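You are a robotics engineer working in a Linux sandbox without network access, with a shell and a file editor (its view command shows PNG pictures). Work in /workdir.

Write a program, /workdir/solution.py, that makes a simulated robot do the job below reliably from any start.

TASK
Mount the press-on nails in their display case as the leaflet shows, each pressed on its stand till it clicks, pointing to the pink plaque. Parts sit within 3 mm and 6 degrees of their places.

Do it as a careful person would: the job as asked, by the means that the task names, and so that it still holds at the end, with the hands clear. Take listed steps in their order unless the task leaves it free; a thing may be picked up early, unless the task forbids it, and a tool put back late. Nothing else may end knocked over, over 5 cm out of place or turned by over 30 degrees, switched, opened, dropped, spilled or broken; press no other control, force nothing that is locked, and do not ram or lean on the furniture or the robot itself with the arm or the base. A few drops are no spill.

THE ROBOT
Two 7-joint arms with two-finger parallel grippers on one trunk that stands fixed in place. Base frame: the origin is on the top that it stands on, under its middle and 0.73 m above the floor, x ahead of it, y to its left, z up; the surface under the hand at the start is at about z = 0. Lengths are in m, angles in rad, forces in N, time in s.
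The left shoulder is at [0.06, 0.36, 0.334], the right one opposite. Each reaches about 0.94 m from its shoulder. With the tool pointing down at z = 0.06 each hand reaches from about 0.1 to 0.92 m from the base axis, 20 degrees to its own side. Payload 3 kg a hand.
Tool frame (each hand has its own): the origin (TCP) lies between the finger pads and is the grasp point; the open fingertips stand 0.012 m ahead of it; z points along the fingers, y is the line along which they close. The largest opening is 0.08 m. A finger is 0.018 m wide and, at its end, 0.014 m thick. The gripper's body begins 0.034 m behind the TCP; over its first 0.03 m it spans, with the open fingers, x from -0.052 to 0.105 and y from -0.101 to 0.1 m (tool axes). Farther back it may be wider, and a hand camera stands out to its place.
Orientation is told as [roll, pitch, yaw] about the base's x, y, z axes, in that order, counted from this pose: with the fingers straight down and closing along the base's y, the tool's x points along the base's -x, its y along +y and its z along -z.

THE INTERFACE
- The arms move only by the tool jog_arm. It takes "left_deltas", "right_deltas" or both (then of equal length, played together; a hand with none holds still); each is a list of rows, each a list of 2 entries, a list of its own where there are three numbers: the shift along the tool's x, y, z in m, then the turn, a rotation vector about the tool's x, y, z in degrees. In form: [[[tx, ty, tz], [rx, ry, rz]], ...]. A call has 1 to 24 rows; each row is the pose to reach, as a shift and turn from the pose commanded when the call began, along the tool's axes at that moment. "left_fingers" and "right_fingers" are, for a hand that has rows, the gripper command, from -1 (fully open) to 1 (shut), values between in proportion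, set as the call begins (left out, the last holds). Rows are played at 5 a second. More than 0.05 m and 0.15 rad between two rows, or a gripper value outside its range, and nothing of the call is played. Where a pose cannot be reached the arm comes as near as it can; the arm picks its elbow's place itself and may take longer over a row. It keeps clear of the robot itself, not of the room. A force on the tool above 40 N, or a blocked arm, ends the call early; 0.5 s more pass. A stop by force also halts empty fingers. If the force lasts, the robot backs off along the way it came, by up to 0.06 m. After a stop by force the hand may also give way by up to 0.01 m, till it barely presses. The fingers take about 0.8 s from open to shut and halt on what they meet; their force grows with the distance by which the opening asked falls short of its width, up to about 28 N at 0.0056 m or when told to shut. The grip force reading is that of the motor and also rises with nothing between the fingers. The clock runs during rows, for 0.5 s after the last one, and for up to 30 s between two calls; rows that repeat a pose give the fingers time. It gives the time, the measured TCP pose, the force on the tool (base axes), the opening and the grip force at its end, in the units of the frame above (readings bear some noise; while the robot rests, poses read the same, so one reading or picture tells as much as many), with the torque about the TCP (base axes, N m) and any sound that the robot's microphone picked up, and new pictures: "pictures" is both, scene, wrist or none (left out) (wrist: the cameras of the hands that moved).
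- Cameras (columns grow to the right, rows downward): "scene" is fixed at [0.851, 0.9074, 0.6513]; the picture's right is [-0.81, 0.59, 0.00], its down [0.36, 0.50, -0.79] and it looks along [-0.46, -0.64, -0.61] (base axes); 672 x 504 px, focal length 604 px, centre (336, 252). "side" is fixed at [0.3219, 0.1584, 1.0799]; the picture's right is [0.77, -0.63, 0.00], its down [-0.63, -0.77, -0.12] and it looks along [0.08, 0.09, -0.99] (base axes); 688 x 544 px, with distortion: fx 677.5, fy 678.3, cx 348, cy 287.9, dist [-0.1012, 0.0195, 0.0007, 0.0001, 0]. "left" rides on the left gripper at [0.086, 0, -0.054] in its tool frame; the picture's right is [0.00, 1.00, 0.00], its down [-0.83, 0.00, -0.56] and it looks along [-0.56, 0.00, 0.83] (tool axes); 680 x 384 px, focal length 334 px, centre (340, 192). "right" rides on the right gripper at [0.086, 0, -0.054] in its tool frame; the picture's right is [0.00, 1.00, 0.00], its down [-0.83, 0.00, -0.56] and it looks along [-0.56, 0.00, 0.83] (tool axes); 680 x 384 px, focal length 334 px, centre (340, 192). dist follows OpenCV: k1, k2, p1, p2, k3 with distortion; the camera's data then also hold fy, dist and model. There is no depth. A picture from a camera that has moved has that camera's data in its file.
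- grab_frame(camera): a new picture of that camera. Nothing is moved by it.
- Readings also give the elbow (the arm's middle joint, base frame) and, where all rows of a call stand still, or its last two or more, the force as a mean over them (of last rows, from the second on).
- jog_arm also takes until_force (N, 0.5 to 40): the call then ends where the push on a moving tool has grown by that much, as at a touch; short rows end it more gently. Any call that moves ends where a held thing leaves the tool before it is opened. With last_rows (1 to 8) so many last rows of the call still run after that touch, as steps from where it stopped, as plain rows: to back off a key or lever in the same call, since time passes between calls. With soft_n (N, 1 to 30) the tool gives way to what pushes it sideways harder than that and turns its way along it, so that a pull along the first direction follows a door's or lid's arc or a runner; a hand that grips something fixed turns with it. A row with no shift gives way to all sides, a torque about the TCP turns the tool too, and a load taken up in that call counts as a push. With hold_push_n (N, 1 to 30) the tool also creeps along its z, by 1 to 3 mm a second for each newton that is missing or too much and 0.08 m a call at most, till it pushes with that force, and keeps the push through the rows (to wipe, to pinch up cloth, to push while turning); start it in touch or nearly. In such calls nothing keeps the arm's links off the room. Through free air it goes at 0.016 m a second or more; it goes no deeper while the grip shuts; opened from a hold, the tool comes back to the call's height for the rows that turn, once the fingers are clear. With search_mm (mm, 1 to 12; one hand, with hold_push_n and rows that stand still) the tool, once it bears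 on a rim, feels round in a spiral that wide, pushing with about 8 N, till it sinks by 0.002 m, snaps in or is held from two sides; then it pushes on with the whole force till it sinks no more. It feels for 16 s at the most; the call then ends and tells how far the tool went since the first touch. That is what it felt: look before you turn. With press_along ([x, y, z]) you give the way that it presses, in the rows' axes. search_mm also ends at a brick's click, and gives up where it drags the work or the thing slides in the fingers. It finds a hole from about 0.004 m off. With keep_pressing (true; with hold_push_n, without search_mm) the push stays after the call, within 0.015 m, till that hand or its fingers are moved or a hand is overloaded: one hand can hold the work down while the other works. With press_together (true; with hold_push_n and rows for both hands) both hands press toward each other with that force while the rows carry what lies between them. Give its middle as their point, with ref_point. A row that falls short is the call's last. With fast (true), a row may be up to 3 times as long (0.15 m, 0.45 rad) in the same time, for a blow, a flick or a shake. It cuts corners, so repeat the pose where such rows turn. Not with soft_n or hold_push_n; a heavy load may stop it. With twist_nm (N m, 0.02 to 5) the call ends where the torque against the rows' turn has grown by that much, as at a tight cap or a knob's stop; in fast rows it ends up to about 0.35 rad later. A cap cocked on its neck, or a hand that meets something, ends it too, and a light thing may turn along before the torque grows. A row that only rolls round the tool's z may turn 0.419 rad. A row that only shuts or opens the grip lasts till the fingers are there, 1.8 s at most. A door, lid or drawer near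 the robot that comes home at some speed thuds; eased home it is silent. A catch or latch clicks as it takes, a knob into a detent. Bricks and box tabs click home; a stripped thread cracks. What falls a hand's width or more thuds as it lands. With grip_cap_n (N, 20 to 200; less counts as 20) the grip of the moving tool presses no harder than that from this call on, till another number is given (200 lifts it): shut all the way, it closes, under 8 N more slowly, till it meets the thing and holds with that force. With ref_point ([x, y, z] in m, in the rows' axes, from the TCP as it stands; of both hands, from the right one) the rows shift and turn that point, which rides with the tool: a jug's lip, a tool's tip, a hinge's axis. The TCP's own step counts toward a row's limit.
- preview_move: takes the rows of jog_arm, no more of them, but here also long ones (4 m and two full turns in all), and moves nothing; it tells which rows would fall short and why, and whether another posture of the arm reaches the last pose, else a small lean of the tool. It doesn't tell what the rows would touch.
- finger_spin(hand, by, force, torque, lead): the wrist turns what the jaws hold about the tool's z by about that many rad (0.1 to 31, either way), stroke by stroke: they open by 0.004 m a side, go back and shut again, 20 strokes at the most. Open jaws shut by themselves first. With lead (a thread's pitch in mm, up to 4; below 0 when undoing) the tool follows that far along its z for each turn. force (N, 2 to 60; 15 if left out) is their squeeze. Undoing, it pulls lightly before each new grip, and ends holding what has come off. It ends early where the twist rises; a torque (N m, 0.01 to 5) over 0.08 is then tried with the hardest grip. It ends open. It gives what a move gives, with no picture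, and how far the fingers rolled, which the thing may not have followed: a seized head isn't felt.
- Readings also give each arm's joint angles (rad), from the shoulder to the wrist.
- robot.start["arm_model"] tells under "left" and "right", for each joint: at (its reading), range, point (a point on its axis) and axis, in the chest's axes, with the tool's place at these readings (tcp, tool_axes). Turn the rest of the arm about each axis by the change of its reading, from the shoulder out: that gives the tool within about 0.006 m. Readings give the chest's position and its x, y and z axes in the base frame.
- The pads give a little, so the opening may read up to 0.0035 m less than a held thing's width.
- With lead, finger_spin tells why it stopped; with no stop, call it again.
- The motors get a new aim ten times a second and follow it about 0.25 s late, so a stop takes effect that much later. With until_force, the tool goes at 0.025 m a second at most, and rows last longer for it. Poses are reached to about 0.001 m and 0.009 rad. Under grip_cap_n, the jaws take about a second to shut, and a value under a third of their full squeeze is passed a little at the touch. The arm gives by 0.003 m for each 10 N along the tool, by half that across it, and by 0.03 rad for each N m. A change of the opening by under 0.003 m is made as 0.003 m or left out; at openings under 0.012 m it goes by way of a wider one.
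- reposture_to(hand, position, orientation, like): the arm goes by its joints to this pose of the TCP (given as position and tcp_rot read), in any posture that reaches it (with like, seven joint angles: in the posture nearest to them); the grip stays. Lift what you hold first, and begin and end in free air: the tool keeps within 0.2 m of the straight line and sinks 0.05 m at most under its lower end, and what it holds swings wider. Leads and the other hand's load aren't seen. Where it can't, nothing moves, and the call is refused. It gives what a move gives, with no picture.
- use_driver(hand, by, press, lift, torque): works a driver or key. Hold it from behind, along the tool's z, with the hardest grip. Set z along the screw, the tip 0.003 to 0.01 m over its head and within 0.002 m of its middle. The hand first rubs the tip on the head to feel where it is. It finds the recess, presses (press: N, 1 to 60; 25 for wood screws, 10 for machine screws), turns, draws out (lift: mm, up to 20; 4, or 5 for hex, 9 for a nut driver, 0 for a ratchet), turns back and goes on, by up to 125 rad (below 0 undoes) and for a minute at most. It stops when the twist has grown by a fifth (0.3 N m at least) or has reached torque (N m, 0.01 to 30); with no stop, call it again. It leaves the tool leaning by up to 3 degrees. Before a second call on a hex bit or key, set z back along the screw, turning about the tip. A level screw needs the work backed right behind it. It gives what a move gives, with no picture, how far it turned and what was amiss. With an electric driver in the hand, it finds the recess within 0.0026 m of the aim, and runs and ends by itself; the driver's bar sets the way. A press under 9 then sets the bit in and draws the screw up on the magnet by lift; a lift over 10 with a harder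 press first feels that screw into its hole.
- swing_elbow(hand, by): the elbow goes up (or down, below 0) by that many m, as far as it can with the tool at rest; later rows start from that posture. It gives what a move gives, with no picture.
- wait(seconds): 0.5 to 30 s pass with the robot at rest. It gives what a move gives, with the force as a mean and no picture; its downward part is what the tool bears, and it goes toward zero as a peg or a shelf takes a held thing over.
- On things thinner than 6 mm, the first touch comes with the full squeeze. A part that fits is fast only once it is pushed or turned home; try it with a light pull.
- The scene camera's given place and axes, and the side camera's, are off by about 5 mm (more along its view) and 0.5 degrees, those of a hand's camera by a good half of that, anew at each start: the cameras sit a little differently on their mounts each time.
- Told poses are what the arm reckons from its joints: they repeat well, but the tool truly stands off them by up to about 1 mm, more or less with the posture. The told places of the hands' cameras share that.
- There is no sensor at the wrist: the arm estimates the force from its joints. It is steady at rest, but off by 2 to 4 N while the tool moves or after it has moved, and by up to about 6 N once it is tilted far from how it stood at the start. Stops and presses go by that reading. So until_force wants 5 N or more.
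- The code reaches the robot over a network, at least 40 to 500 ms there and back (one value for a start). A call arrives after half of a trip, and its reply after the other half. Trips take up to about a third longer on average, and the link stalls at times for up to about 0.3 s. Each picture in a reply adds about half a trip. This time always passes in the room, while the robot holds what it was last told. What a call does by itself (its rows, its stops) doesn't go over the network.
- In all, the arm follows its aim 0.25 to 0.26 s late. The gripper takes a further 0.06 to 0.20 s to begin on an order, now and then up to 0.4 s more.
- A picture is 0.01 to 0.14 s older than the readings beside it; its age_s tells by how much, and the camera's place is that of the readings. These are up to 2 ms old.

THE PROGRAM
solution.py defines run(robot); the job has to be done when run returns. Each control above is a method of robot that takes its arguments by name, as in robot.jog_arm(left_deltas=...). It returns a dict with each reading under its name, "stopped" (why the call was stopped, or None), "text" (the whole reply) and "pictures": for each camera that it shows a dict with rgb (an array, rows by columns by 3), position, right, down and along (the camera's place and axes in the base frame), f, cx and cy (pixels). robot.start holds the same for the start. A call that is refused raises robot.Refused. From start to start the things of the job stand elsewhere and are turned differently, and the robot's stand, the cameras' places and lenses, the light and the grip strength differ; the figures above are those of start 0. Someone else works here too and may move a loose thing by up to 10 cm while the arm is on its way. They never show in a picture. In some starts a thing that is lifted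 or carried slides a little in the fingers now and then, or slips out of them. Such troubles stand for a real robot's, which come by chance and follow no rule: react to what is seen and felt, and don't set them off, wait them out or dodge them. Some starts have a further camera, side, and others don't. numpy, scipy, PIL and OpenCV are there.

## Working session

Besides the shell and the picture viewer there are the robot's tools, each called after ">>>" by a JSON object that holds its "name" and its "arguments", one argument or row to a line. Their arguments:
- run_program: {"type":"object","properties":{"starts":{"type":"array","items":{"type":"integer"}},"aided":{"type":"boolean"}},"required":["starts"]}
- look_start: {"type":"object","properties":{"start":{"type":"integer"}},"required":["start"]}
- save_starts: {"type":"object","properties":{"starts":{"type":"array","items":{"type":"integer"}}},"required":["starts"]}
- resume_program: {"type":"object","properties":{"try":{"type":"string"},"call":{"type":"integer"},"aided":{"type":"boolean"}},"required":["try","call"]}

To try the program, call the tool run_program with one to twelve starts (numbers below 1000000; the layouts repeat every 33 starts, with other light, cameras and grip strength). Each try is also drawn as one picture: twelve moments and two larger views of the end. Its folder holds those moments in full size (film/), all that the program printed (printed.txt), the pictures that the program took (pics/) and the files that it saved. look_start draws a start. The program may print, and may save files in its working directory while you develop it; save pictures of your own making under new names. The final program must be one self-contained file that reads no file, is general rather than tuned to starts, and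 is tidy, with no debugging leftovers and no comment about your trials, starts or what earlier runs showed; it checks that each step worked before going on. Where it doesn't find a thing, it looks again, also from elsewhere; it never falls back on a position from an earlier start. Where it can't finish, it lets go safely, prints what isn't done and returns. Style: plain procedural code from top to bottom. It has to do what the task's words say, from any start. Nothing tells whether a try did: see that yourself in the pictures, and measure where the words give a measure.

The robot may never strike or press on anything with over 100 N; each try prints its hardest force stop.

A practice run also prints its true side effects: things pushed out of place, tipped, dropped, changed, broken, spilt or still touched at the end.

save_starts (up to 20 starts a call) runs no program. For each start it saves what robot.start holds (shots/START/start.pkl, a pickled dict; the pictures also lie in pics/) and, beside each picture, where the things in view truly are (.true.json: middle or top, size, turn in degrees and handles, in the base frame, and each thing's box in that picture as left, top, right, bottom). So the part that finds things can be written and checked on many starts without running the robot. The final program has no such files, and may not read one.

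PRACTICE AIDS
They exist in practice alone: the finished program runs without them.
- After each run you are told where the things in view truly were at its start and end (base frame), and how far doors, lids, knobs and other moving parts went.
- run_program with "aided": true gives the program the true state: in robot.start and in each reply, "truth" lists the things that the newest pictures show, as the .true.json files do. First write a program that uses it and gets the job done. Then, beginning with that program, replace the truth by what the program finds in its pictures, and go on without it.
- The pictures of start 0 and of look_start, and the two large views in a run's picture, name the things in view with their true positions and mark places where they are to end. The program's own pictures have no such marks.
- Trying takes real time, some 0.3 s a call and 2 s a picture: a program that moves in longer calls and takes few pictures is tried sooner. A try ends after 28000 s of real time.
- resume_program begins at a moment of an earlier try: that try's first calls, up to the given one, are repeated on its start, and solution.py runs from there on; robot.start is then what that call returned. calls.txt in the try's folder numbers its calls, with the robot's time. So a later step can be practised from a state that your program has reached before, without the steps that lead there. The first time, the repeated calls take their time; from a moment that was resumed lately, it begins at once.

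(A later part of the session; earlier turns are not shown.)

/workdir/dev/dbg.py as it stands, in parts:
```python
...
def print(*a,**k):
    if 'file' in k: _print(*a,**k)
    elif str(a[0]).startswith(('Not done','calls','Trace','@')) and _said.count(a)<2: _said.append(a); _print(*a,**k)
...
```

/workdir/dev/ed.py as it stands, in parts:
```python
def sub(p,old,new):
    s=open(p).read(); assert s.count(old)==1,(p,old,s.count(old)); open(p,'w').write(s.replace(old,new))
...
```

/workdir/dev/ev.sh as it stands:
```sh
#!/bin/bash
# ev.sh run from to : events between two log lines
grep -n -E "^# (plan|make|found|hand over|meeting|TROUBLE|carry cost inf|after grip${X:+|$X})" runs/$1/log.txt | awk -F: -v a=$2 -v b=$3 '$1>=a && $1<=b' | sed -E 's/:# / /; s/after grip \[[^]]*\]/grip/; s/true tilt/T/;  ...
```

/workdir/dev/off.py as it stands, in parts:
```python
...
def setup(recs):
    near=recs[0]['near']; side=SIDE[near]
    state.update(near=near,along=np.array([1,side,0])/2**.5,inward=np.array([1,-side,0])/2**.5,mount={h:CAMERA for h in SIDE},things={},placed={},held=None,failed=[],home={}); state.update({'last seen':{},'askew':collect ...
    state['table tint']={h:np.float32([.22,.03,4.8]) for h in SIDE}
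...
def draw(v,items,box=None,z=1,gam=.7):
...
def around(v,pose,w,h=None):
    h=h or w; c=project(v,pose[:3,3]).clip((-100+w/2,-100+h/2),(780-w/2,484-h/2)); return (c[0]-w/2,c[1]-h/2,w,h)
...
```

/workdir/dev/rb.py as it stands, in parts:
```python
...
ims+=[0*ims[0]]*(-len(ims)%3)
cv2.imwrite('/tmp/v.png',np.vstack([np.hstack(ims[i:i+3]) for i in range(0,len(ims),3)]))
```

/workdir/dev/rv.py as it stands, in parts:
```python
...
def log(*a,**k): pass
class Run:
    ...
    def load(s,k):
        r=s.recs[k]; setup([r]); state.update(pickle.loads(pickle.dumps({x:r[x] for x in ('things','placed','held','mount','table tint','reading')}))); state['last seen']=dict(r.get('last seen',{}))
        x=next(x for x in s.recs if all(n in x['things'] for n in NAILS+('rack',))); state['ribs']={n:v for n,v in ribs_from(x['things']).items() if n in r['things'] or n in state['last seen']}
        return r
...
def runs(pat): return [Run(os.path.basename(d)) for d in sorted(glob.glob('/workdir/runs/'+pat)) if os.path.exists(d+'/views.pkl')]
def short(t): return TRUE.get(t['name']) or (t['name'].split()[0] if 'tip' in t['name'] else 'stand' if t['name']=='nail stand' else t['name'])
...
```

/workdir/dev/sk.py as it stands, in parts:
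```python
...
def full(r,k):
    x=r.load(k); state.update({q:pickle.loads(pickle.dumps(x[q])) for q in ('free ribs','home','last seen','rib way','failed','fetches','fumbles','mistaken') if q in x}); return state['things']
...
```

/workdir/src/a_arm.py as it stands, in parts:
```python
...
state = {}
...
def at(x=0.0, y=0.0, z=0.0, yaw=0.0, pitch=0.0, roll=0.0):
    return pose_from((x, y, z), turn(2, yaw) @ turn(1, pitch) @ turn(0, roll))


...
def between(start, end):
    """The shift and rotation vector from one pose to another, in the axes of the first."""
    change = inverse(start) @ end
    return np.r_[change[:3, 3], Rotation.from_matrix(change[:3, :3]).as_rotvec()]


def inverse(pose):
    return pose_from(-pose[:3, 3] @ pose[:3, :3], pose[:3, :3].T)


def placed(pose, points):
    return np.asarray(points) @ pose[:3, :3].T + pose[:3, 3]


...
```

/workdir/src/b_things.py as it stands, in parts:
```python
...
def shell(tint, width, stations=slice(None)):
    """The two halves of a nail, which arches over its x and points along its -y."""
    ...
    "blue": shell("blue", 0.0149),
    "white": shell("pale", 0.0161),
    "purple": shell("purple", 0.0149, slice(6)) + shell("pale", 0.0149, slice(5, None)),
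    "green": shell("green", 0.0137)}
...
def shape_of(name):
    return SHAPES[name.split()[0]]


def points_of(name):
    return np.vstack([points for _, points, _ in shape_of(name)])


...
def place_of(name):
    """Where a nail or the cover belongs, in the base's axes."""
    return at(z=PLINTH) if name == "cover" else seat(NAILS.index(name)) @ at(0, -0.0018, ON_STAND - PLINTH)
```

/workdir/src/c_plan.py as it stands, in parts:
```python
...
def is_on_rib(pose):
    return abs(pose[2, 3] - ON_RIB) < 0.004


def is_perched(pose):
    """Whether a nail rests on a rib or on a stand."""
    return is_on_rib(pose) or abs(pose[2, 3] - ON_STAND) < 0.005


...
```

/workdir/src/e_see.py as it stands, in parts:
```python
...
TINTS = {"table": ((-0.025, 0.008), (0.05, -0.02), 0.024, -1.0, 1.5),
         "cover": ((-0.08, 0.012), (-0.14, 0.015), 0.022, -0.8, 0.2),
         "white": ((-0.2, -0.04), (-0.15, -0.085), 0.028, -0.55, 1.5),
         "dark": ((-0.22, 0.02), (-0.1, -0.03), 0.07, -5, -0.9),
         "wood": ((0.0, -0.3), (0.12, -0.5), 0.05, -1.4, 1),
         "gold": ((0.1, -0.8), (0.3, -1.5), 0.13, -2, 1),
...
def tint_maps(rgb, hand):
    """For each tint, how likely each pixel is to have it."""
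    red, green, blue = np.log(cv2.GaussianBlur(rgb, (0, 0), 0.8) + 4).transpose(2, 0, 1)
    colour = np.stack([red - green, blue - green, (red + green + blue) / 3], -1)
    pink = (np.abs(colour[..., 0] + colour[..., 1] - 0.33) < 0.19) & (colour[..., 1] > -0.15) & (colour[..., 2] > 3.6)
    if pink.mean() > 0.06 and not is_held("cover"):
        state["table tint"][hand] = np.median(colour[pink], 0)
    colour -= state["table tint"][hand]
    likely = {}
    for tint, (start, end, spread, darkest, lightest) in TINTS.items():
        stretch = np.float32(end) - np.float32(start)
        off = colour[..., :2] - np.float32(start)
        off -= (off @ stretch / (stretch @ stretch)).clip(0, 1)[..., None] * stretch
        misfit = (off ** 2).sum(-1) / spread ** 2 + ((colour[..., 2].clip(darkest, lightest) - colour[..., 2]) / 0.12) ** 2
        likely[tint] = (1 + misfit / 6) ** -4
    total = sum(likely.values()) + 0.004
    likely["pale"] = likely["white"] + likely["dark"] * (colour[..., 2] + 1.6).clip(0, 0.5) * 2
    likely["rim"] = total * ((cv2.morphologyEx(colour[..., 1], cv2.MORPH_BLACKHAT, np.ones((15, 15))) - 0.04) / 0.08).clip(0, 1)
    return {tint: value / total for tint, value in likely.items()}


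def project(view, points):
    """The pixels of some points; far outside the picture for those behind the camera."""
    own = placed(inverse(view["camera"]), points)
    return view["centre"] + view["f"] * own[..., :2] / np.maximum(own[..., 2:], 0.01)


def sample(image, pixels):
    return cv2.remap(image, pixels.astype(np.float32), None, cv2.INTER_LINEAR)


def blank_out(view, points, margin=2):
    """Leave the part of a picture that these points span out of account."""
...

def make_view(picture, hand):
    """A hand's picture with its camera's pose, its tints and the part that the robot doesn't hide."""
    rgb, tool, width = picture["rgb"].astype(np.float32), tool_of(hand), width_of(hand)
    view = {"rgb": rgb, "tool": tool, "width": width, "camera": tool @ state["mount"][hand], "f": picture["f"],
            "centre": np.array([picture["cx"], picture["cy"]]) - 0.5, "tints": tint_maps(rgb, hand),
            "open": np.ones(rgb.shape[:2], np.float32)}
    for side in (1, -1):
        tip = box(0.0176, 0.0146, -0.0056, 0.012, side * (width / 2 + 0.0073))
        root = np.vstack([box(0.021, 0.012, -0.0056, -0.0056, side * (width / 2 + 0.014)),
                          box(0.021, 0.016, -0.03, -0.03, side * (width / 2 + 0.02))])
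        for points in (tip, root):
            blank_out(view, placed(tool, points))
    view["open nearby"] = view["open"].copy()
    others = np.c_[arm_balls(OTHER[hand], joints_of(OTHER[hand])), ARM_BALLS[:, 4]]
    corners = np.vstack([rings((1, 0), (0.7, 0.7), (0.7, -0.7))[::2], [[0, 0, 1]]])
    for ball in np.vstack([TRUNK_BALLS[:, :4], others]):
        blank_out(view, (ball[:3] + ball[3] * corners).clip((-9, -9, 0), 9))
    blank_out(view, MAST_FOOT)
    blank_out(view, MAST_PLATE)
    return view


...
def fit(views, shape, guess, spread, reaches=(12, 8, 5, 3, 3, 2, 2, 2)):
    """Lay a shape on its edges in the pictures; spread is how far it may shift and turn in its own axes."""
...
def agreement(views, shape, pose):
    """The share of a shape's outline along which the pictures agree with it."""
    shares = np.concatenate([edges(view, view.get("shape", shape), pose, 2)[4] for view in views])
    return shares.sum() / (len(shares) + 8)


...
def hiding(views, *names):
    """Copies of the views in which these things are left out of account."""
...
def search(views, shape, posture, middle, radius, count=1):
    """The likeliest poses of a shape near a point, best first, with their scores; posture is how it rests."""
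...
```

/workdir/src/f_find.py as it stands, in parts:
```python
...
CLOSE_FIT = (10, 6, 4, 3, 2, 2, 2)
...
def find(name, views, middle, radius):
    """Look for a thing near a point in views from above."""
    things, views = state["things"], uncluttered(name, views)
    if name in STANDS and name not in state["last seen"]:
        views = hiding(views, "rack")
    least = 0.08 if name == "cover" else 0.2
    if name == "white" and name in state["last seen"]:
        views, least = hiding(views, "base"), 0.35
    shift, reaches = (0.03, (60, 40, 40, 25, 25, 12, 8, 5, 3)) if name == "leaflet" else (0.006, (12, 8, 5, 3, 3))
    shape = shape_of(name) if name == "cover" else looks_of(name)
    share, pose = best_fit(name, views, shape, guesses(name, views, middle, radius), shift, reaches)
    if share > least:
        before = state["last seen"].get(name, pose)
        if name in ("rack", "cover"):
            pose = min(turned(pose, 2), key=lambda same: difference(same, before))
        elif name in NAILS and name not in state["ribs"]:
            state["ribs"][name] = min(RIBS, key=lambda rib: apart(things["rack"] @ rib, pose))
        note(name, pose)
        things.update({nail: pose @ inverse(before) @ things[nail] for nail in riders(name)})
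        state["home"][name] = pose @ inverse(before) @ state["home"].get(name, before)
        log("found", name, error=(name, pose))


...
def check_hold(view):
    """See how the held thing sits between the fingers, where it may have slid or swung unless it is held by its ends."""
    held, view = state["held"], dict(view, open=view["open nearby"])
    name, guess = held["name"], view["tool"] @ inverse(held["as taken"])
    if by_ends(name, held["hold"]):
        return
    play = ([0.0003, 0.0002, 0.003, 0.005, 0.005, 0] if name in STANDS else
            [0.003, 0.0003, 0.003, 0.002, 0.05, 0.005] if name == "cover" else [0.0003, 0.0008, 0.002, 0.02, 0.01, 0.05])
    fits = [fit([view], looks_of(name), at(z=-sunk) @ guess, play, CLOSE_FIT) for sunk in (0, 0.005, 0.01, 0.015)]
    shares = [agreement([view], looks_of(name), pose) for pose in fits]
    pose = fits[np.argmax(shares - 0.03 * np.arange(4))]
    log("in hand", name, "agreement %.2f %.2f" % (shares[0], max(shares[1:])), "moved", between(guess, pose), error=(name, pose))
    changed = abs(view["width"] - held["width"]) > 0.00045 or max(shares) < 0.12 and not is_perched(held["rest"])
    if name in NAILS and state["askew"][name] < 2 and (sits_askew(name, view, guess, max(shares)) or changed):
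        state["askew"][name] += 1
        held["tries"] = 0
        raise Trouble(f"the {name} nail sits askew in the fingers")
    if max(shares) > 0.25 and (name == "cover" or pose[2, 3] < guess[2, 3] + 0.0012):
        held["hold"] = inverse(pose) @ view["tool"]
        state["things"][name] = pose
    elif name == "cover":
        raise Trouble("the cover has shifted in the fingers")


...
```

```bash
cd /workdir/dev && cat > wd.py <<'EOF'
# dataset of views of the white nail
from rv import *
out=[]
for r in runs('04[014589]*'):
    for k,a in r.after.items():
        l=next((l for l in a if re.match('(placed|confirm|in hand) white',l)),None)
        if not l or k>=len(r.files): continue
        try: rec=r.load(k)
        except Exception as e: continue
        t=next((t for t in rec['truth'] or [] if short(t)=='white'),None)
        if t is None: continue
        v=r.view(k)
        tilt=t.get('tilt') or 0
        pose=at(*t['centre'],math.radians(t['yaw']))
        if tilt>160: pose=pose@at(pitch=math.pi)
        elif tilt>12: continue
        kind='placed' if l.startswith('placed') else 'hand' if l.startswith('in hand') else 'rib' if abs(t['centre'][2]-.03)<.003 else 'stand' if t['centre'][2]>.05 else 'table'
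        out.append(dict(run=r.d.split('/')[-1],k=k+1,kind=kind,pose=pose,line=l,tt=state['table tint'][v['hand']].copy(),held=bool(state['held']),
            view=dict(rgb=v['rgb'].astype('uint8'),open=(v['open nearby'] if kind=='hand' else v['open']).astype('uint8'),**{x:v[x] for x in ('camera','f','centre','hand','tool','width')})))
pickle.dump(out,open('/tmp/white.pkl','wb')); print(collections.Counter(o['kind'] for o in out))
EOF
time python3 wd.py
```

```text
Counter({'placed': 349, 'rib': 108, 'hand': 86, 'table': 76, 'stand': 30})
real	1m25.109s
user	1m21.155s
sys	0m2.233s
```

```bash
cd /workdir/dev && cat > wc.py <<'EOF'
from rv import *
D=pickle.load(open('/tmp/white.pkl','rb'))
inner=np.array([[x*.0161*np.interp(y,(-.012,-.004),(.12,.38)),y,.003-.0064*abs(x*.76)**1.6] for y in np.linspace(-.011,.011,23) for x in np.linspace(-1,1,11)])
S=900; im=np.full((520,5*300,3),255,'uint8')
kinds=['placed','rib','hand','table','stand']
def px(c,i): return (int(300*i+(c[0]+.33)*S*.9),int(200-c[1]*S*.9))
for o in D:
    v=o['view']; r,g,b=np.log(cv2.GaussianBlur(v['rgb'].astype('f4'),(0,0),.8)+4).transpose(2,0,1)
    c=np.stack([r-g,b-g,(r+g+b)/3],-1)-o['tt']; p=project(v,placed(o['pose'],inner))[None]
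    ok=sample(v['open'].astype('f4'),p)[0]>.9
    if ok.sum()<30: o['c']=None; continue
    s=sample(c.astype('f4'),p)[0][ok]; o['c']=np.median(s,0); i=kinds.index(o['kind'])
    ag=float(re.search(r'agreement ([\d.]+)',o['line'])[1])
    cv2.circle(im,px(o['c'],i),2,(0,0,255) if ag<.25 else (0,160,255) if ag<.33 else (0,150,0),-1)
for i,k in enumerate(kinds):
    cv2.putText(im,k,(300*i+10,20),0,.6,(0,0,0))
    for t in ('white','cover','table'): cv2.line(im,px(TINTS[t][0],i),px(TINTS[t][1],i),(255,0,0),2)
    C=np.array([o['c'] for o in D if o['kind']==k and o['c'] is not None]); print(k,len(C),np.percentile(C,[1,10,50,90,99],axis=0).T.round(2).tolist())
    A=np.array([float(re.search(r'agreement ([\d.]+)',o['line'])[1]) for o in D if o['kind']==k]); print('  ag',np.percentile(A,[1,5,10,25,50,90]))
cv2.imwrite('/tmp/v.png',im[:420])
EOF
python3 wc.py
```

```text
placed 349 [[-0.21, -0.2, -0.18, -0.16, -0.14], [-0.05, -0.04, -0.02, -0.01, 0.02], [0.01, 0.15, 0.37, 0.54, 0.63]]
  ag [0.18 0.2  0.21 0.23 0.28 0.56]
rib 108 [[-0.22, -0.2, -0.17, -0.15, -0.13], [-0.07, -0.05, -0.03, -0.0, 0.04], [-0.34, -0.12, 0.14, 0.34, 0.48]]
  ag [0.26 0.34 0.38 0.58 0.7  0.8 ]
hand 86 [[-0.22, -0.19, -0.16, -0.12, -0.08], [-0.11, -0.08, -0.04, -0.02, -0.0], [-1.2, -0.76, -0.35, -0.03, 0.16]]
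  ag [0.   0.18 0.28 0.38 0.48 0.65]
table 76 [[-0.42, -0.21, -0.18, -0.13, -0.09], [-0.19, -0.09, -0.04, -0.02, -0.0], [-1.07, -0.59, 0.09, 0.32, 0.41]]
  ag [0.1  0.24 0.35 0.56 0.69 0.75]
stand 13 [[-0.2, -0.19, -0.18, -0.16, -0.15], [-0.04, -0.03, -0.02, -0.02, -0.0], [-0.31, 0.08, 0.25, 0.5, 0.61]]
  ag [0.09 0.14 0.16 0.27 0.36 0.57]
```

View /tmp/v.png

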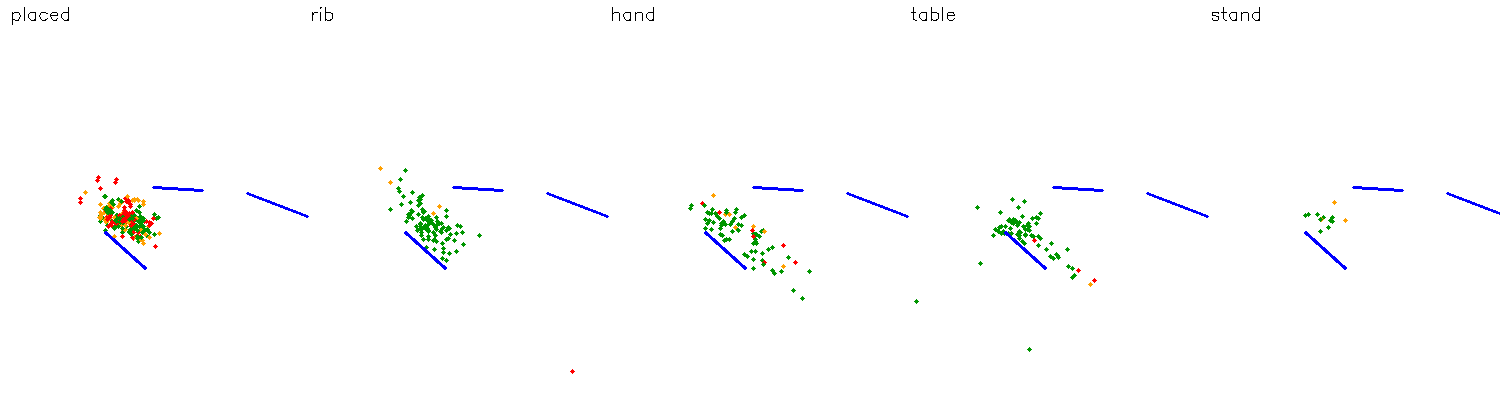

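```bash
cd /workdir/dev && cat > wc2.py <<'EOF'
from rv import *
D=pickle.load(open('/tmp/white.pkl','rb'))
inner=np.array([[x*.0161*np.interp(y,(-.012,-.004),(.12,.38)),y,.003-.0064*abs(x*.76)**1.6] for y in np.linspace(-.011,.011,23) for x in np.linspace(-1,1,11)])
ins=np.array([[x,y,.021-.058] for x in np.linspace(-.09,.09,60) for y in (-.017,-.014,.018,.021)])
R=[]
for o in D:
    if o['kind']!='placed' or o['pose'][2,3]<.05: continue
    v=o['view']; r,g,b=np.log(cv2.GaussianBlur(v['rgb'].astype('f4'),(0,0),.8)+4).transpose(2,0,1)
    c=(np.stack([r-g,b-g,(r+g+b)/3],-1)-o['tt']).astype('f4'); m=[]
    for pts in (inner,ins):
        p=project(v,placed(o['pose'],pts))[None]; ok=sample(v['open'].astype('f4'),p)[0]>.9
        s=sample(c,p)[0][ok]; m+=[*np.median(s,0),1.48*np.median(abs(s[:,1]-np.median(s[:,1])))]
    R.append(m)
R=np.array(R); P=lambda a:np.percentile(a,[0,1,10,50,90,99,100],axis=0).T.round(3)
np.set_printoptions(precision=3)
print('nail\n',P(R[:,:4]),'\ninsert\n',P(R[:,4:]),'\ndiff\n',P(R[:,:3]-R[:,4:7]))
# best separating direction
for a in (0,.3,.5,.7,.9): print(a,P(R[:,1]+a*(R[:,0]+.18)),P(R[:,5]+a*(R[:,4]+.18)))
EOF
python3 wc2.py
```

```text
nail
 [[-0.231 -0.209 -0.198 -0.177 -0.156 -0.138 -0.133]
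 [-0.057 -0.051 -0.037 -0.023 -0.006  0.018  0.028]
 [-0.103  0.007  0.148  0.368  0.54   0.629  0.675]
 [ 0.007  0.007  0.009  0.012  0.026  0.042  0.046]] 
insert
 [[-0.23  -0.205 -0.187 -0.168 -0.145 -0.129 -0.119]
 [-0.104 -0.101 -0.088 -0.069 -0.06  -0.037 -0.03 ]
 [-0.407 -0.301 -0.181  0.06   0.261  0.394  0.498]
 [ 0.005  0.005  0.01   0.017  0.033  0.064  0.103]] 
diff
 [[-0.066 -0.037 -0.02  -0.01   0.001  0.014  0.019]
 [ 0.005  0.02   0.035  0.049  0.063  0.083  0.093]
 [-0.094  0.064  0.203  0.318  0.405  0.548  0.671]]
0 [-0.057 -0.051 -0.037 -0.023 -0.006  0.018  0.028] [-0.104 -0.101 -0.088 -0.069 -0.06  -0.037 -0.03 ]
0.3 [-0.047 -0.045 -0.034 -0.022 -0.008  0.011  0.023] [-0.094 -0.091 -0.081 -0.068 -0.054 -0.039 -0.034]
0.5 [-0.049 -0.041 -0.034 -0.021 -0.006  0.011  0.022] [-0.089 -0.086 -0.08  -0.066 -0.05  -0.037 -0.029]
0.7 [-0.051 -0.044 -0.035 -0.022 -0.004  0.014  0.02 ] [-0.09  -0.083 -0.079 -0.063 -0.045 -0.03  -0.022]
0.9 [-0.055 -0.049 -0.038 -0.021 -0.001  0.019  0.023] [-0.09  -0.084 -0.077 -0.061 -0.042 -0.025 -0.015]
```

```bash
cd /workdir/dev && cat > wn.py <<'EOF'
from rv import *
out=[]
for r in runs('04[459]*'):
    for k,a in r.after.items():
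        if not any(re.match('placed (red|blue)',l) for l in a) or k>=len(r.files) or k%2: continue
        rec=r.load(k)
        t=next((t for t in rec['truth'] or [] if short(t)=='base'),None)
        if t is None or 'white' in rec['placed'] or 'white' not in rec['things'] or not is_on_rib(rec['things']['white']): continue
        v=r.view(k); pose=at(*t['centre'][:2],0,math.radians(t['yaw']))@place_of('white')
        out.append(dict(run=r.d.split('/')[-1],k=k+1,kind='none',pose=pose,line='',tt=state['table tint'][v['hand']].copy(),held=False,
            view=dict(rgb=v['rgb'].astype('uint8'),open=v['open'].astype('uint8'),**{x:v[x] for x in ('camera','f','centre','hand','tool','width')})))
pickle.dump(out,open('/tmp/white_neg.pkl','wb')); print(len(out))
EOF
python3 wn.py
cat > we.py <<'EOF'
from rv import *
D=pickle.load(open('/tmp/white.pkl','rb'))+pickle.load(open('/tmp/white_neg.pkl','rb'))
setup([dict(near='left')])
D=[o for i,o in enumerate(D) if o['kind']!='placed' or (o['pose'][2,3]>.05 and (i%3==0 or o['run'][-3:] in('472','475')))]
def variant(v,o,var):
    TINTS['white']=((-0.2,-0.04),(-0.15,-0.085),0.028,-0.55,1.5) if var[0]==0 else ((-0.215,0.0),(-0.15,-0.085),0.028,-0.55,1.5)
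    state['table tint'][v['hand']]=o['tt']; t=tint_maps(v['rgb'],v['hand'])
    if var[1]:
        r,g,b=np.log(cv2.GaussianBlur(v['rgb'],(0,0),.8)+4).transpose(2,0,1); c=(np.stack([r-g,b-g,(r+g+b)/3],-1)-state['table tint'][v['hand']]).astype('f4')
        u=c[...,1]+var[2]*(c[...,0]+.18)
        t['pale']=t['pale']*(1-var[1]+var[1]*((u-var[3])/var[4]).clip(0,1)).astype('f4')
    return dict(v,tints=t)
VARS=eval(sys.argv[1]); res=collections.defaultdict(list); sh=shape_of('white')
for o in D:
    v=dict(o['view']); v['rgb']=v['rgb'].astype('f4'); v['open']=v['open'].astype('f4')
    for var in VARS:
        w=variant(v,o,var); p=fit([w],sh,o['pose']@at(.001,.001,0,.05),[.003,.003,.0003,.005,.005,.3],CLOSE_FIT); off=between(o['pose'],p)
        res[o['kind'],var].append((agreement([w],sh,p),1000*np.linalg.norm(off[:2]),abs(math.degrees(off[5]))))
for k in sorted(res):
    a=np.array(res[k]); print(k,len(a),'ag',np.percentile(a[:,0],[0,3,10,50,90,100]),'mm',np.percentile(a[:,1],[50,95]),'deg',np.percentile(a[:,2],[50,95]))
EOF
time python3 we.py "[(0,0),(1,0),(1,.7,.7,-.058,.026),(1,1,.7,-.062,.03)]"
```

```text
94
('hand', (0, 0)) 86 ag [0.12 0.18 0.23 0.46 0.6  0.75] mm [0.88 2.42] deg [1.4  6.72]
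('hand', (1, 0)) 86 ag [0.12 0.16 0.24 0.48 0.61 0.75] mm [0.89 2.2 ] deg [1.42 9.5 ]
('hand', (1, 0.7, 0.7, -0.058, 0.026)) 86 ag [0.08 0.16 0.23 0.42 0.53 0.63] mm [0.93 2.38] deg [1.42 9.63]
('hand', (1, 1, 0.7, -0.062, 0.03)) 86 ag [0.08 0.17 0.21 0.41 0.53 0.61] mm [0.95 2.48] deg [1.44 9.58]
('none', (0, 0)) 94 ag [0.   0.01 0.02 0.09 0.14 0.21] mm [2.57 5.83] deg [ 4.08 11.86]
('none', (1, 0)) 94 ag [0.   0.   0.02 0.09 0.14 0.21] mm [2.49 5.97] deg [ 4.41 11.41]
('none', (1, 0.7, 0.7, -0.058, 0.026)) 94 ag [0.   0.   0.01 0.04 0.1  0.15] mm [2.15 3.76] deg [ 4.14 11.59]
('none', (1, 1, 0.7, -0.062, 0.03)) 94 ag [0.   0.   0.01 0.04 0.1  0.14] mm [1.8  4.65] deg [3.49 9.74]
('placed', (0, 0)) 120 ag [0.08 0.19 0.21 0.27 0.56 0.68] mm [0.8  1.77] deg [1.09 6.96]
('placed', (1, 0)) 120 ag [0.13 0.2  0.22 0.3  0.59 0.69] mm [0.81 1.76] deg [1.12 6.27]
('placed', (1, 0.7, 0.7, -0.058, 0.026)) 120 ag [0.15 0.19 0.26 0.43 0.59 0.65] mm [0.78 1.51] deg [0.81 2.47]
('placed', (1, 1, 0.7, -0.062, 0.03)) 120 ag [0.15 0.23 0.3  0.48 0.59 0.71] mm [0.77 1.51] deg [0.79 2.66]
('rib', (0, 0)) 108 ag [0.23 0.29 0.38 0.69 0.8  0.83] mm [0.72 2.12] deg [0.5  2.05]
('rib', (1, 0)) 108 ag [0.37 0.4  0.47 0.72 0.81 0.83] mm [0.74 2.12] deg [0.51 1.98]
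('rib', (1, 0.7, 0.7, -0.058, 0.026)) 108 ag [0.31 0.38 0.4  0.52 0.68 0.8 ] mm [0.74 2.04] deg [0.5  2.73]
('rib', (1, 1, 0.7, -0.062, 0.03)) 108 ag [0.26 0.29 0.34 0.47 0.68 0.81] mm [0.76 1.87] deg [0.57 2.96]
('stand', (0, 0)) 30 ag [0.   0.   0.   0.   0.59 0.62] mm [1.41 1.41] deg [2.86 2.95]
('stand', (1, 0)) 30 ag [0.   0.   0.   0.   0.62 0.69] mm [1.41 1.41] deg [2.86 2.99]
('stand', (1, 0.7, 0.7, -0.058, 0.026)) 30 ag [0.   0.   0.   0.   0.55 0.6 ] mm [1.41 1.41] deg [2.86 2.86]
('stand', (1, 1, 0.7, -0.062, 0.03)) 30 ag [0.   0.   0.   0.   0.55 0.6 ] mm [1.41 1.41] deg [2.86 2.86]
('table', (0, 0)) 76 ag [0.15 0.17 0.3  0.5  0.71 0.8 ] mm [1.84 3.8 ] deg [ 2.67 10.64]
('table', (1, 0)) 76 ag [0.15 0.17 0.28 0.53 0.74 0.81] mm [1.83 3.82] deg [ 2.64 10.16]
('table', (1, 0.7, 0.7, -0.058, 0.026)) 76 ag [0.11 0.13 0.17 0.42 0.63 0.73] mm [1.04 3.6 ] deg [ 3.58 10.53]
('table', (1, 1, 0.7, -0.062, 0.03)) 76 ag [0.04 0.1  0.15 0.41 0.62 0.72] mm [1.01 3.55] deg [ 3.54 12.13]
real	4m11.462s
user	4m4.114s
sys	0m4.573s
```

```bash
cd /workdir && cp -r src old/src_ctx12 && cat dev/ed.py | head -20 && cat > /tmp/e1.py <<'EOF'
import sys; sys.path.insert(0,'/workdir/dev'); from ed import *
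sub(E,'"white": ((-0.2, -0.04), (-0.15, -0.085), 0.028, -0.55, 1.5),','"white": ((-0.215, 0.0), (-0.15, -0.085), 0.028, -0.55, 1.5),')
sub(E,'''    likely["rim"] = total''','''    likely["snow"] = likely["pale"] * ((colour[..., 1] + 0.7 * colour[..., 0] + 0.188) / 0.03).clip(0, 1)
    likely["rim"] = total''')
sub(E,'''            "open": np.ones(rgb.shape[:2], np.float32)}
''','''            "open": np.ones(rgb.shape[:2], np.float32)}
    # Only against the base's cream lining does the white nail have to be told by its cooler shade.
    off_base = dict(view, open=view["open"].copy())
    if "base" in state["things"]:
        blank_out(off_base, placed(state["things"]["base"], points_of("base")))
    view["tints"]["snow"] = np.maximum(view["tints"]["snow"], view["tints"]["pale"] * off_base["open"])
''')
sub(B,'"white": shell("pale", 0.0161),','"white": shell("snow", 0.0161),')
sub(B,'shell("pale", 0.0149, slice(5, None))','shell("snow", 0.0149, slice(5, None))')
sub(F,'''    least = 0.08 if name == "cover" else 0.2
    if name == "white" and name in state["last seen"]:
        views, least = hiding(views, "base"), 0.35
''','''    least = 0.08 if name == "cover" else 0.35 if name == "white" and name in state["last seen"] else 0.2
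''')
EOF
python3 /tmp/e1.py; grep -n '"pale"\|"white"' src/*.py | cut -c1-170; X="confirm white|placed white|in hand white|askew" W=140 dev/ev.sh 049_start472 500 1140 70
```

```text
def sub(p,old,new):
    s=open(p).read(); assert s.count(old)==1,(p,old,s.count(old)); open(p,'w').write(s.replace(old,new))
def cut(p,a,b,new):
    s=open(p).read(); i=s.index(a); j=s.index(b,i); open(p,'w').write(s[:i]+new+s[j:])
A,B,C,D,E,F,G=['/workdir/src/%s.py'%n for n in 'a_arm b_things c_plan d_move e_see f_find g_job'.split()]
src/b_things.py:5:NAILS = ("red", "blue", "white", "purple", "green")  # as in the leaflet, from the left behind the plaque
src/b_things.py:51:    "leaflet": [part("pale", box(0.42, 0.193, 0, 0)),
src/b_things.py:52:                part("pale", np.vstack([box(0.42, 0.193, 0, 0), box(0.42, 0.04, 0.265, 0.265, 0.0765)]))],
src/b_things.py:55:             part("white", box(0.2032, 0.0472, 0.021, 0.021), 0.007)]
src/b_things.py:62:              part("white", rings((0.0026, 0.043), (0.0026, 0.0444), (0.0012, 0.047)))],
src/b_things.py:65:    "white": shell("snow", 0.0161),
src/e_see.py:9:         "white": ((-0.215, 0.0), (-0.15, -0.085), 0.028, -0.55, 1.5),
src/e_see.py:36:    likely["pale"] = likely["white"] + likely["dark"] * (colour[..., 2] + 1.6).clip(0, 0.5) * 2
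src/e_see.py:37:    likely["snow"] = likely["pale"] * ((colour[..., 1] + 0.7 * colour[..., 0] + 0.188) / 0.03).clip(0, 1)
src/e_see.py:71:    view["tints"]["snow"] = np.maximum(view["tints"]["snow"], view["tints"]["pale"] * off_base["open"])
src/f_find.py:126:    for view, rib in itertools.product(views, free_ribs() if name == "white" and "rack" in state["things"] else ()):
src/f_find.py:173:    least = 0.08 if name == "cover" else 0.35 if name == "white" and name in state["last seen"] else 0.2
src/g_job.py:241:        for name in ("red", "green", "blue", "purple", "white"):
510 plan white right cost 1.2 lean -0.00
515 confirm white 0.26 moved [-0.2 0.1 0.0 -0.0 0.0 1.7] | err -0.2 -0.2 0.3 yaw -2 tilt 0 T 0
516 TROUBLE white nail the white isn't where it was
527 found rack | err 0.6 0.1 -5.0 yaw 180 tilt 0 T 0
534 found white | err 0.4 0.9 0.3 yaw 1 tilt 0 T 0
546 plan white right cost 1.3 lean -0.00
553 confirm white 0.27 moved [-1.3 0.3 0.0 -0.0 -0.0 -2.7] | err -0.4 -0.1 0.3 yaw -1 tilt 0 T 0
557 confirm white 0.38 moved [-0.0 0.0 0.2 -0.0 -0.0 0.7] | err -0.5 -0.2 0.5 yaw -1 tilt 0 T 0
566 grip 0.0136 asked 0.0091 holds
571 TROUBLE white nail the white slipped out of the fingers
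580 found white | err -0.2 0.1 0.0 yaw 179 tilt 180 T 180
587 found white | err 0.2 -0.3 0.0 yaw 179 tilt 180 T 180
599 plan white left cost 0.0 lean -0.00
604 confirm white 0.75 moved [0.9 0.4 0.0 0.0 0.0 -0.7] | err -0.3 0.5 -0.0 yaw 180 tilt 180 T 180
608 confirm white 0.60 moved [-0.5 -0.2 0.0 -0.0 -0.0 0.6] | err -0.0 0.1 -0.0 yaw 179 tilt 180 T 180
612 grip 0.0136 asked 0.0091 holds
615 meeting cost 2.6
622 in hand white 0.07 0.06 moved [-0.0 0.0 -0.7 -0.1 0.0 0.0] | err 0.2 0.2 -0.2 yaw 91 tilt 90 T 91
623 askew? 0.23 tilt 0.36 width change 0.00
624 TROUBLE white nail the white nail sits askew in the fingers
644 found white | err -0.1 -0.5 -0.1 yaw -179 tilt 180 T 180
656 plan white left cost 0.0 lean -0.00
661 confirm white 0.71 moved [-0.7 1.0 0.0 0.0 0.0 1.1] | err -1.1 0.2 -0.1 yaw 180 tilt 180 T 180
665 confirm white 0.74 moved [-0.0 0.1 0.0 0.0 0.0 -0.0] | err -1.2 0.2 -0.1 yaw 180 tilt 180 T 180
669 grip 0.0136 asked 0.0091 holds
672 meeting cost 2.6
679 in hand white 0.10 0.06 moved [0.1 -0.0 -0.3 -0.2 -0.0 0.9] | err 1.0 -0.3 -1.1 yaw 89 tilt 90 T 90
680 askew? 0.23 tilt 0.31 width change 0.00
681 TROUBLE white nail the white nail sits askew in the fingers
701 found white | err -0.5 0.1 -0.0 yaw -180 tilt 180 T 180
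713 plan white left cost 0.0 lean -0.00
718 confirm white 0.80 moved [-0.5 0.3 -0.0 -0.0 0.0 -0.2] | err 0.1 -0.2 0.0 yaw -180 tilt 180 T 180
722 confirm white 0.74 moved [0.1 -0.1 0.1 -0.0 0.0 -0.0] | err -0.1 -0.2 -0.0 yaw -180 tilt 180 T 180
726 grip 0.0136 asked 0.0091 holds
729 meeting cost 2.6
736 in hand white 0.08 0.08 moved [0.1 -0.0 -0.7 -0.3 -0.0 1.2] | err 0.1 0.3 0.2 yaw 90 tilt 90 T 90
739 hand over [-0.1 0.2 -0.0 -0.0 -0.0 -0.2] 0.0276
762 found white | err 0.7 0.2 0.2 yaw -0 tilt 0 T 1
774 plan white right cost 0.6 lean -0.00
782 confirm white 0.34 moved [0.9 0.5 0.0 0.0 -0.0 -2.5] | err -0.3 -0.3 0.2 yaw -3 tilt 0 T 1
786 confirm white 0.37 moved [0.1 -0.1 0.2 0.0 0.0 -1.3] | err -0.3 -0.2 0.4 yaw -4 tilt 0 T 1
790 grip 0.0276 asked 0.0256 holds
814 placed white 0.08 [1.3 -0.6 0.0 0.0 -0.0 -2.3] | err 0.3 0.3 -1.4 yaw -1 tilt 0 T 0
823 placed white 0.21 [-0.2 0.5 0.0 0.0 0.0 0.9] | err -0.1 0.1 -1.1 yaw -1 tilt 0 T 0
824 TROUBLE white nail the white isn't in its place
859 found white | err -321.8 51.8 -56.0 yaw 48 tilt 180 T 0
865 found white | err -317.6 50.5 -56.0 yaw 49 tilt 180 T 0
878 make way white inf -> 30.0 None
879 make way white inf -> 30.0 None
880 make way white inf -> 30.0 None
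881 make way white inf -> 30.0 None
882 TROUBLE white nail the white is out of reach
889 found white | err -270.8 45.1 -56.0 yaw -107 tilt 180 T 0
903 make way white inf -> 30.0 None
904 make way white inf -> 30.0 None
905 make way white inf -> 30.0 None
906 make way white inf -> 30.0 None
907 TROUBLE white nail the white is out of reach
922 found white | err 270.6 -26.3 -56.0 yaw -68 tilt 180 T 0
929 TROUBLE white nail can't find the white
950 found white | err 371.1 91.1 -56.0 yaw 85 tilt 180 T 0
957 found white | err 249.7 -15.6 12.0 yaw 7 tilt 180 T 0
969 plan white left cost 0.4 lean -0.00
974 confirm white 0.07 moved [-0.8 -0.5 0.0 180.0 -1.1 0.0] | err 248.8 -15.8 12.0 yaw -173 tilt 0 T 0
975 TROUBLE white nail the white isn't where it was
983 found white | err -1.7 0.2 -1.5 yaw 0 tilt 0 T 0
996 plan white right cost 1.2 lean -0.00
1004 confirm white 0.26 moved [-0.9 0.6 0.0 -0.0 0.0 -1.5] | err -0.6 0.3 -1.5 yaw -1 tilt 0 T 0
1008 confirm white 0.26 moved [-0.4 -0.1 0.2 -0.0 0.0 -0.1] | err -0.4 0.6 -1.3 yaw -1 tilt 0 T 0
1012 grip 0.0138 asked 0.0091 holds
```

```bash
cd /workdir/dev && for n in 515 622 814 823 859; do head -$n ../runs/049_start472/log.txt | grep picture | tail -1; done; cat > sv.py <<'EOF'
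# sv.py run:pic ... : picture beside the snow map
from rv import *
ims=[]
for a in sys.argv[1:]:
    n,k=a.split(':'); r=Run(n); v=r.view(int(k)-1); t=next(t for t in v['truth'] if short(t)=='white'); pose=at(*t['centre'],math.radians(t['yaw']))
    b=[int(x) for x in around(v,pose,200)]; m=dict(v,rgb=255*np.repeat(v['tints']['snow'][...,None],3,2).clip(0,1))
    ims.append(np.vstack([draw(v,[],b,1.4),draw(m,[],b,1.4,1)])); print(a,'%.2f'%agreement([v],shape_of('white'),fit([v],shape_of('white'),pose,[.003,.003,.0003,.005,.005,.3],CLOSE_FIT)),state['table tint'][v['hand']])
cv2.imwrite('/tmp/v.png',np.hstack(ims))
EOF
```

```text
268 picture 65 right
330 picture 82 left
448 picture 105 right
454 picture 107 left
482 picture 121 left
```

```bash
cd /workdir/dev && python3 sv.py 049_start472:{65,82,105,107} 049_start475:78
```

```text
049_start472:65 0.44 [ 0.27 -0.04  5.2 ]
049_start472:82 0.17 [ 0.27 -0.03  4.94]
049_start472:105 0.30 [ 0.25 -0.03  5.14]
049_start472:107 0.34 [0.19 0.02 5.11]
049_start475:78 0.39 [ 0.29 -0.07  4.96]
```

View /tmp/v.png

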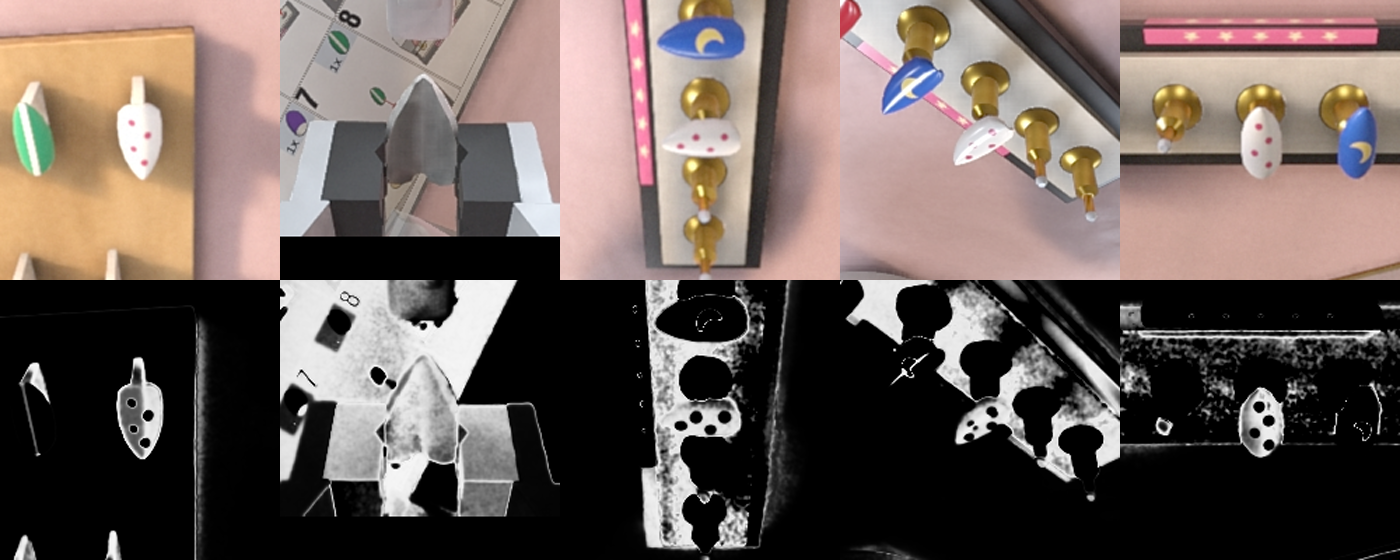

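```bash
cd /workdir/dev && cat > we2.py <<'EOF'
from rv import *
D=pickle.load(open('/tmp/white.pkl','rb'))+pickle.load(open('/tmp/white_neg.pkl','rb'))[::2]
setup([dict(near='left')])
D=[o for i,o in enumerate(D) if o['kind']=='none' or o['kind']=='placed' and o['pose'][2,3]>.05 and (i%3==0 or o['run'][-3:] in('472','475'))]
TINTS['white']=((-0.26,0.045),(-0.15,-0.085),0.028,-0.55,1.5)
VARS=eval(sys.argv[1]); res=collections.defaultdict(list); sh=shape_of('white')
for o in D:
    v=dict(o['view']); v['rgb']=v['rgb'].astype('f4'); v['open']=v['open'].astype('f4')
    state['table tint'][v['hand']]=o['tt']; t=tint_maps(v['rgb'],v['hand'])
    off=dict(v,open=np.ones_like(v['open'])); blank_out(off,placed(o['pose']@inverse(place_of('white')),points_of('base')))
    for var in VARS:
        bl,a,wl,c0,d=var
        r,g,b=np.log(cv2.GaussianBlur(v['rgb'],(0,0),bl)+4).transpose(2,0,1)
        u=(b-g)+a*(r-g)+wl*(r+g+b)/3; m=(off['open']==0)&(t['white']>.5)
        w=dict(v,tints=dict(t,snow=(t['pale']*np.maximum(off['open'],((u-np.median(u[m])-c0)/d).clip(0,1))).astype('f4')))
        p=fit([w],sh,o['pose']@at(.001,.001,0,.05),[.003,.003,.0003,.005,.005,.3],CLOSE_FIT); e=between(o['pose'],p)
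        res[o['kind'],var].append((agreement([w],sh,p),1000*np.linalg.norm(e[:2]),abs(math.degrees(e[5]))))
        if o['kind']=='placed' and res[o['kind'],var][-1][0]<.24 and var==VARS[-1]: print(o['run'],o['k'])
for k in sorted(res):
    a=np.array(res[k]); print(k,len(a),'ag',np.percentile(a[:,0],[0,3,10,50,90,100]),'mm',np.percentile(a[:,1],[50,95]),'deg',np.percentile(a[:,2],[50,95]))
EOF
(python3 we2.py "[(.8,.5,0,.01,.025),(.8,.5,.07,.015,.04),(.8,.5,.15,.02,.06)]" > /tmp/a.txt &  python3 we2.py "[(.8,0,0,.012,.025),(.8,0,.07,.02,.035),(.8,0,.15,.03,.045)]" > /tmp/b.txt; wait); cat /tmp/a.txt /tmp/b.txt
```

```text
044_start334 105
045_start367 95
045_start386 66
045_start394 63
048_start460 116
048_start465 157
049_start474 80
049_start482 80
('none', (0.8, 0.5, 0, 0.01, 0.025)) 47 ag [0.   0.   0.01 0.02 0.06 0.1 ] mm [1.73 4.41] deg [2.99 9.61]
('none', (0.8, 0.5, 0.07, 0.015, 0.04)) 47 ag [0.   0.   0.   0.02 0.05 0.08] mm [1.77 4.67] deg [ 2.77 10.18]
('none', (0.8, 0.5, 0.15, 0.02, 0.06)) 47 ag [0.   0.   0.   0.01 0.05 0.11] mm [1.87 4.04] deg [2.86 8.68]
('placed', (0.8, 0.5, 0, 0.01, 0.025)) 120 ag [0.11 0.23 0.31 0.53 0.66 0.79] mm [0.78 1.53] deg [0.84 2.72]
('placed', (0.8, 0.5, 0.07, 0.015, 0.04)) 120 ag [0.05 0.16 0.32 0.55 0.69 0.81] mm [0.8  1.53] deg [1.05 3.02]
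('placed', (0.8, 0.5, 0.15, 0.02, 0.06)) 120 ag [0.03 0.16 0.31 0.54 0.68 0.78] mm [0.8  1.52] deg [0.84 2.84]
044_start334 105
045_start367 95
045_start386 66
045_start394 63
048_start460 116
048_start465 157
049_start474 80
049_start482 80
('none', (0.8, 0, 0, 0.012, 0.025)) 47 ag [0.   0.   0.   0.02 0.06 0.14] mm [1.66 4.41] deg [3.35 9.22]
('none', (0.8, 0, 0.07, 0.02, 0.035)) 47 ag [0.   0.   0.   0.01 0.06 0.09] mm [2.05 4.45] deg [3.18 9.76]
('none', (0.8, 0, 0.15, 0.03, 0.045)) 47 ag [0.   0.   0.   0.01 0.05 0.12] mm [1.89 4.5 ] deg [3.61 8.9 ]
('placed', (0.8, 0, 0, 0.012, 0.025)) 120 ag [0.06 0.13 0.3  0.52 0.68 0.82] mm [0.8  1.52] deg [0.95 3.02]
('placed', (0.8, 0, 0.07, 0.02, 0.035)) 120 ag [0.03 0.14 0.31 0.54 0.68 0.82] mm [0.81 1.52] deg [0.94 2.96]
('placed', (0.8, 0, 0.15, 0.03, 0.045)) 120 ag [0.02 0.17 0.3  0.52 0.68 0.79] mm [0.8  1.52] deg [0.91 2.73]
```

```bash
cd /workdir && cat > /tmp/e1.py <<'EOF'
import sys; sys.path.insert(0,'/workdir/dev'); from ed import *
sub(E,'((-0.215, 0.0), (-0.15, -0.085), 0.028,','((-0.26, 0.045), (-0.15, -0.085), 0.028,')
sub(E,'''    likely["snow"] = likely["pale"] * ((colour[..., 1] + 0.7 * colour[..., 0] + 0.188) / 0.03).clip(0, 1)
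''','''    likely["coolness"] = total * (colour[..., 1] + 0.5 * colour[..., 0])
''')
cut(E,'''    # Only against the base's cream''','''    for side in (1, -1):
        tip =''','''    view["tints"]["snow"] = nail_white(view)
''')
sub(E,'''def make_view(picture, hand):''','''def nail_white(view):
    """How likely each pixel is to be a nail's white; against the base's cream lining it is told by its cooler shade."""
    tints, off_base = view["tints"], view["open"].copy()
    if "base" in state["things"]:
        blank_out(dict(view, open=off_base), placed(state["things"]["base"], points_of("base")))
    lining = tints["coolness"][(off_base == 0) & (tints["white"] > 0.5)]
    if len(lining) < 100:
        return tints["pale"]
    return tints["pale"] * ((tints["coolness"] - np.median(lining) - 0.01) / 0.025).clip(off_base, 1)


def make_view(picture, hand):''')
sub(F,'''or max(shares) < 0.12 and not is_perched(held["rest"])''','''or max(shares) < 0.12 and name != "white" and not is_perched(held["rest"])''')
EOF
python3 /tmp/e1.py; cd dev; python3 sv.py 044_start334:105 045_start367:95 045_start386:66 049_start474:80 049_start482:80
```

```text
044_start334:105 0.37 [0.2  0.03 5.12]
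045_start367:95 0.27 [0.18 0.08 4.98]
045_start386:66 0.11 [0.21 0.03 4.92]
049_start474:80 0.20 [0.27 0.01 4.96]
049_start482:80 0.35 [ 0.26 -0.03  4.89]
```

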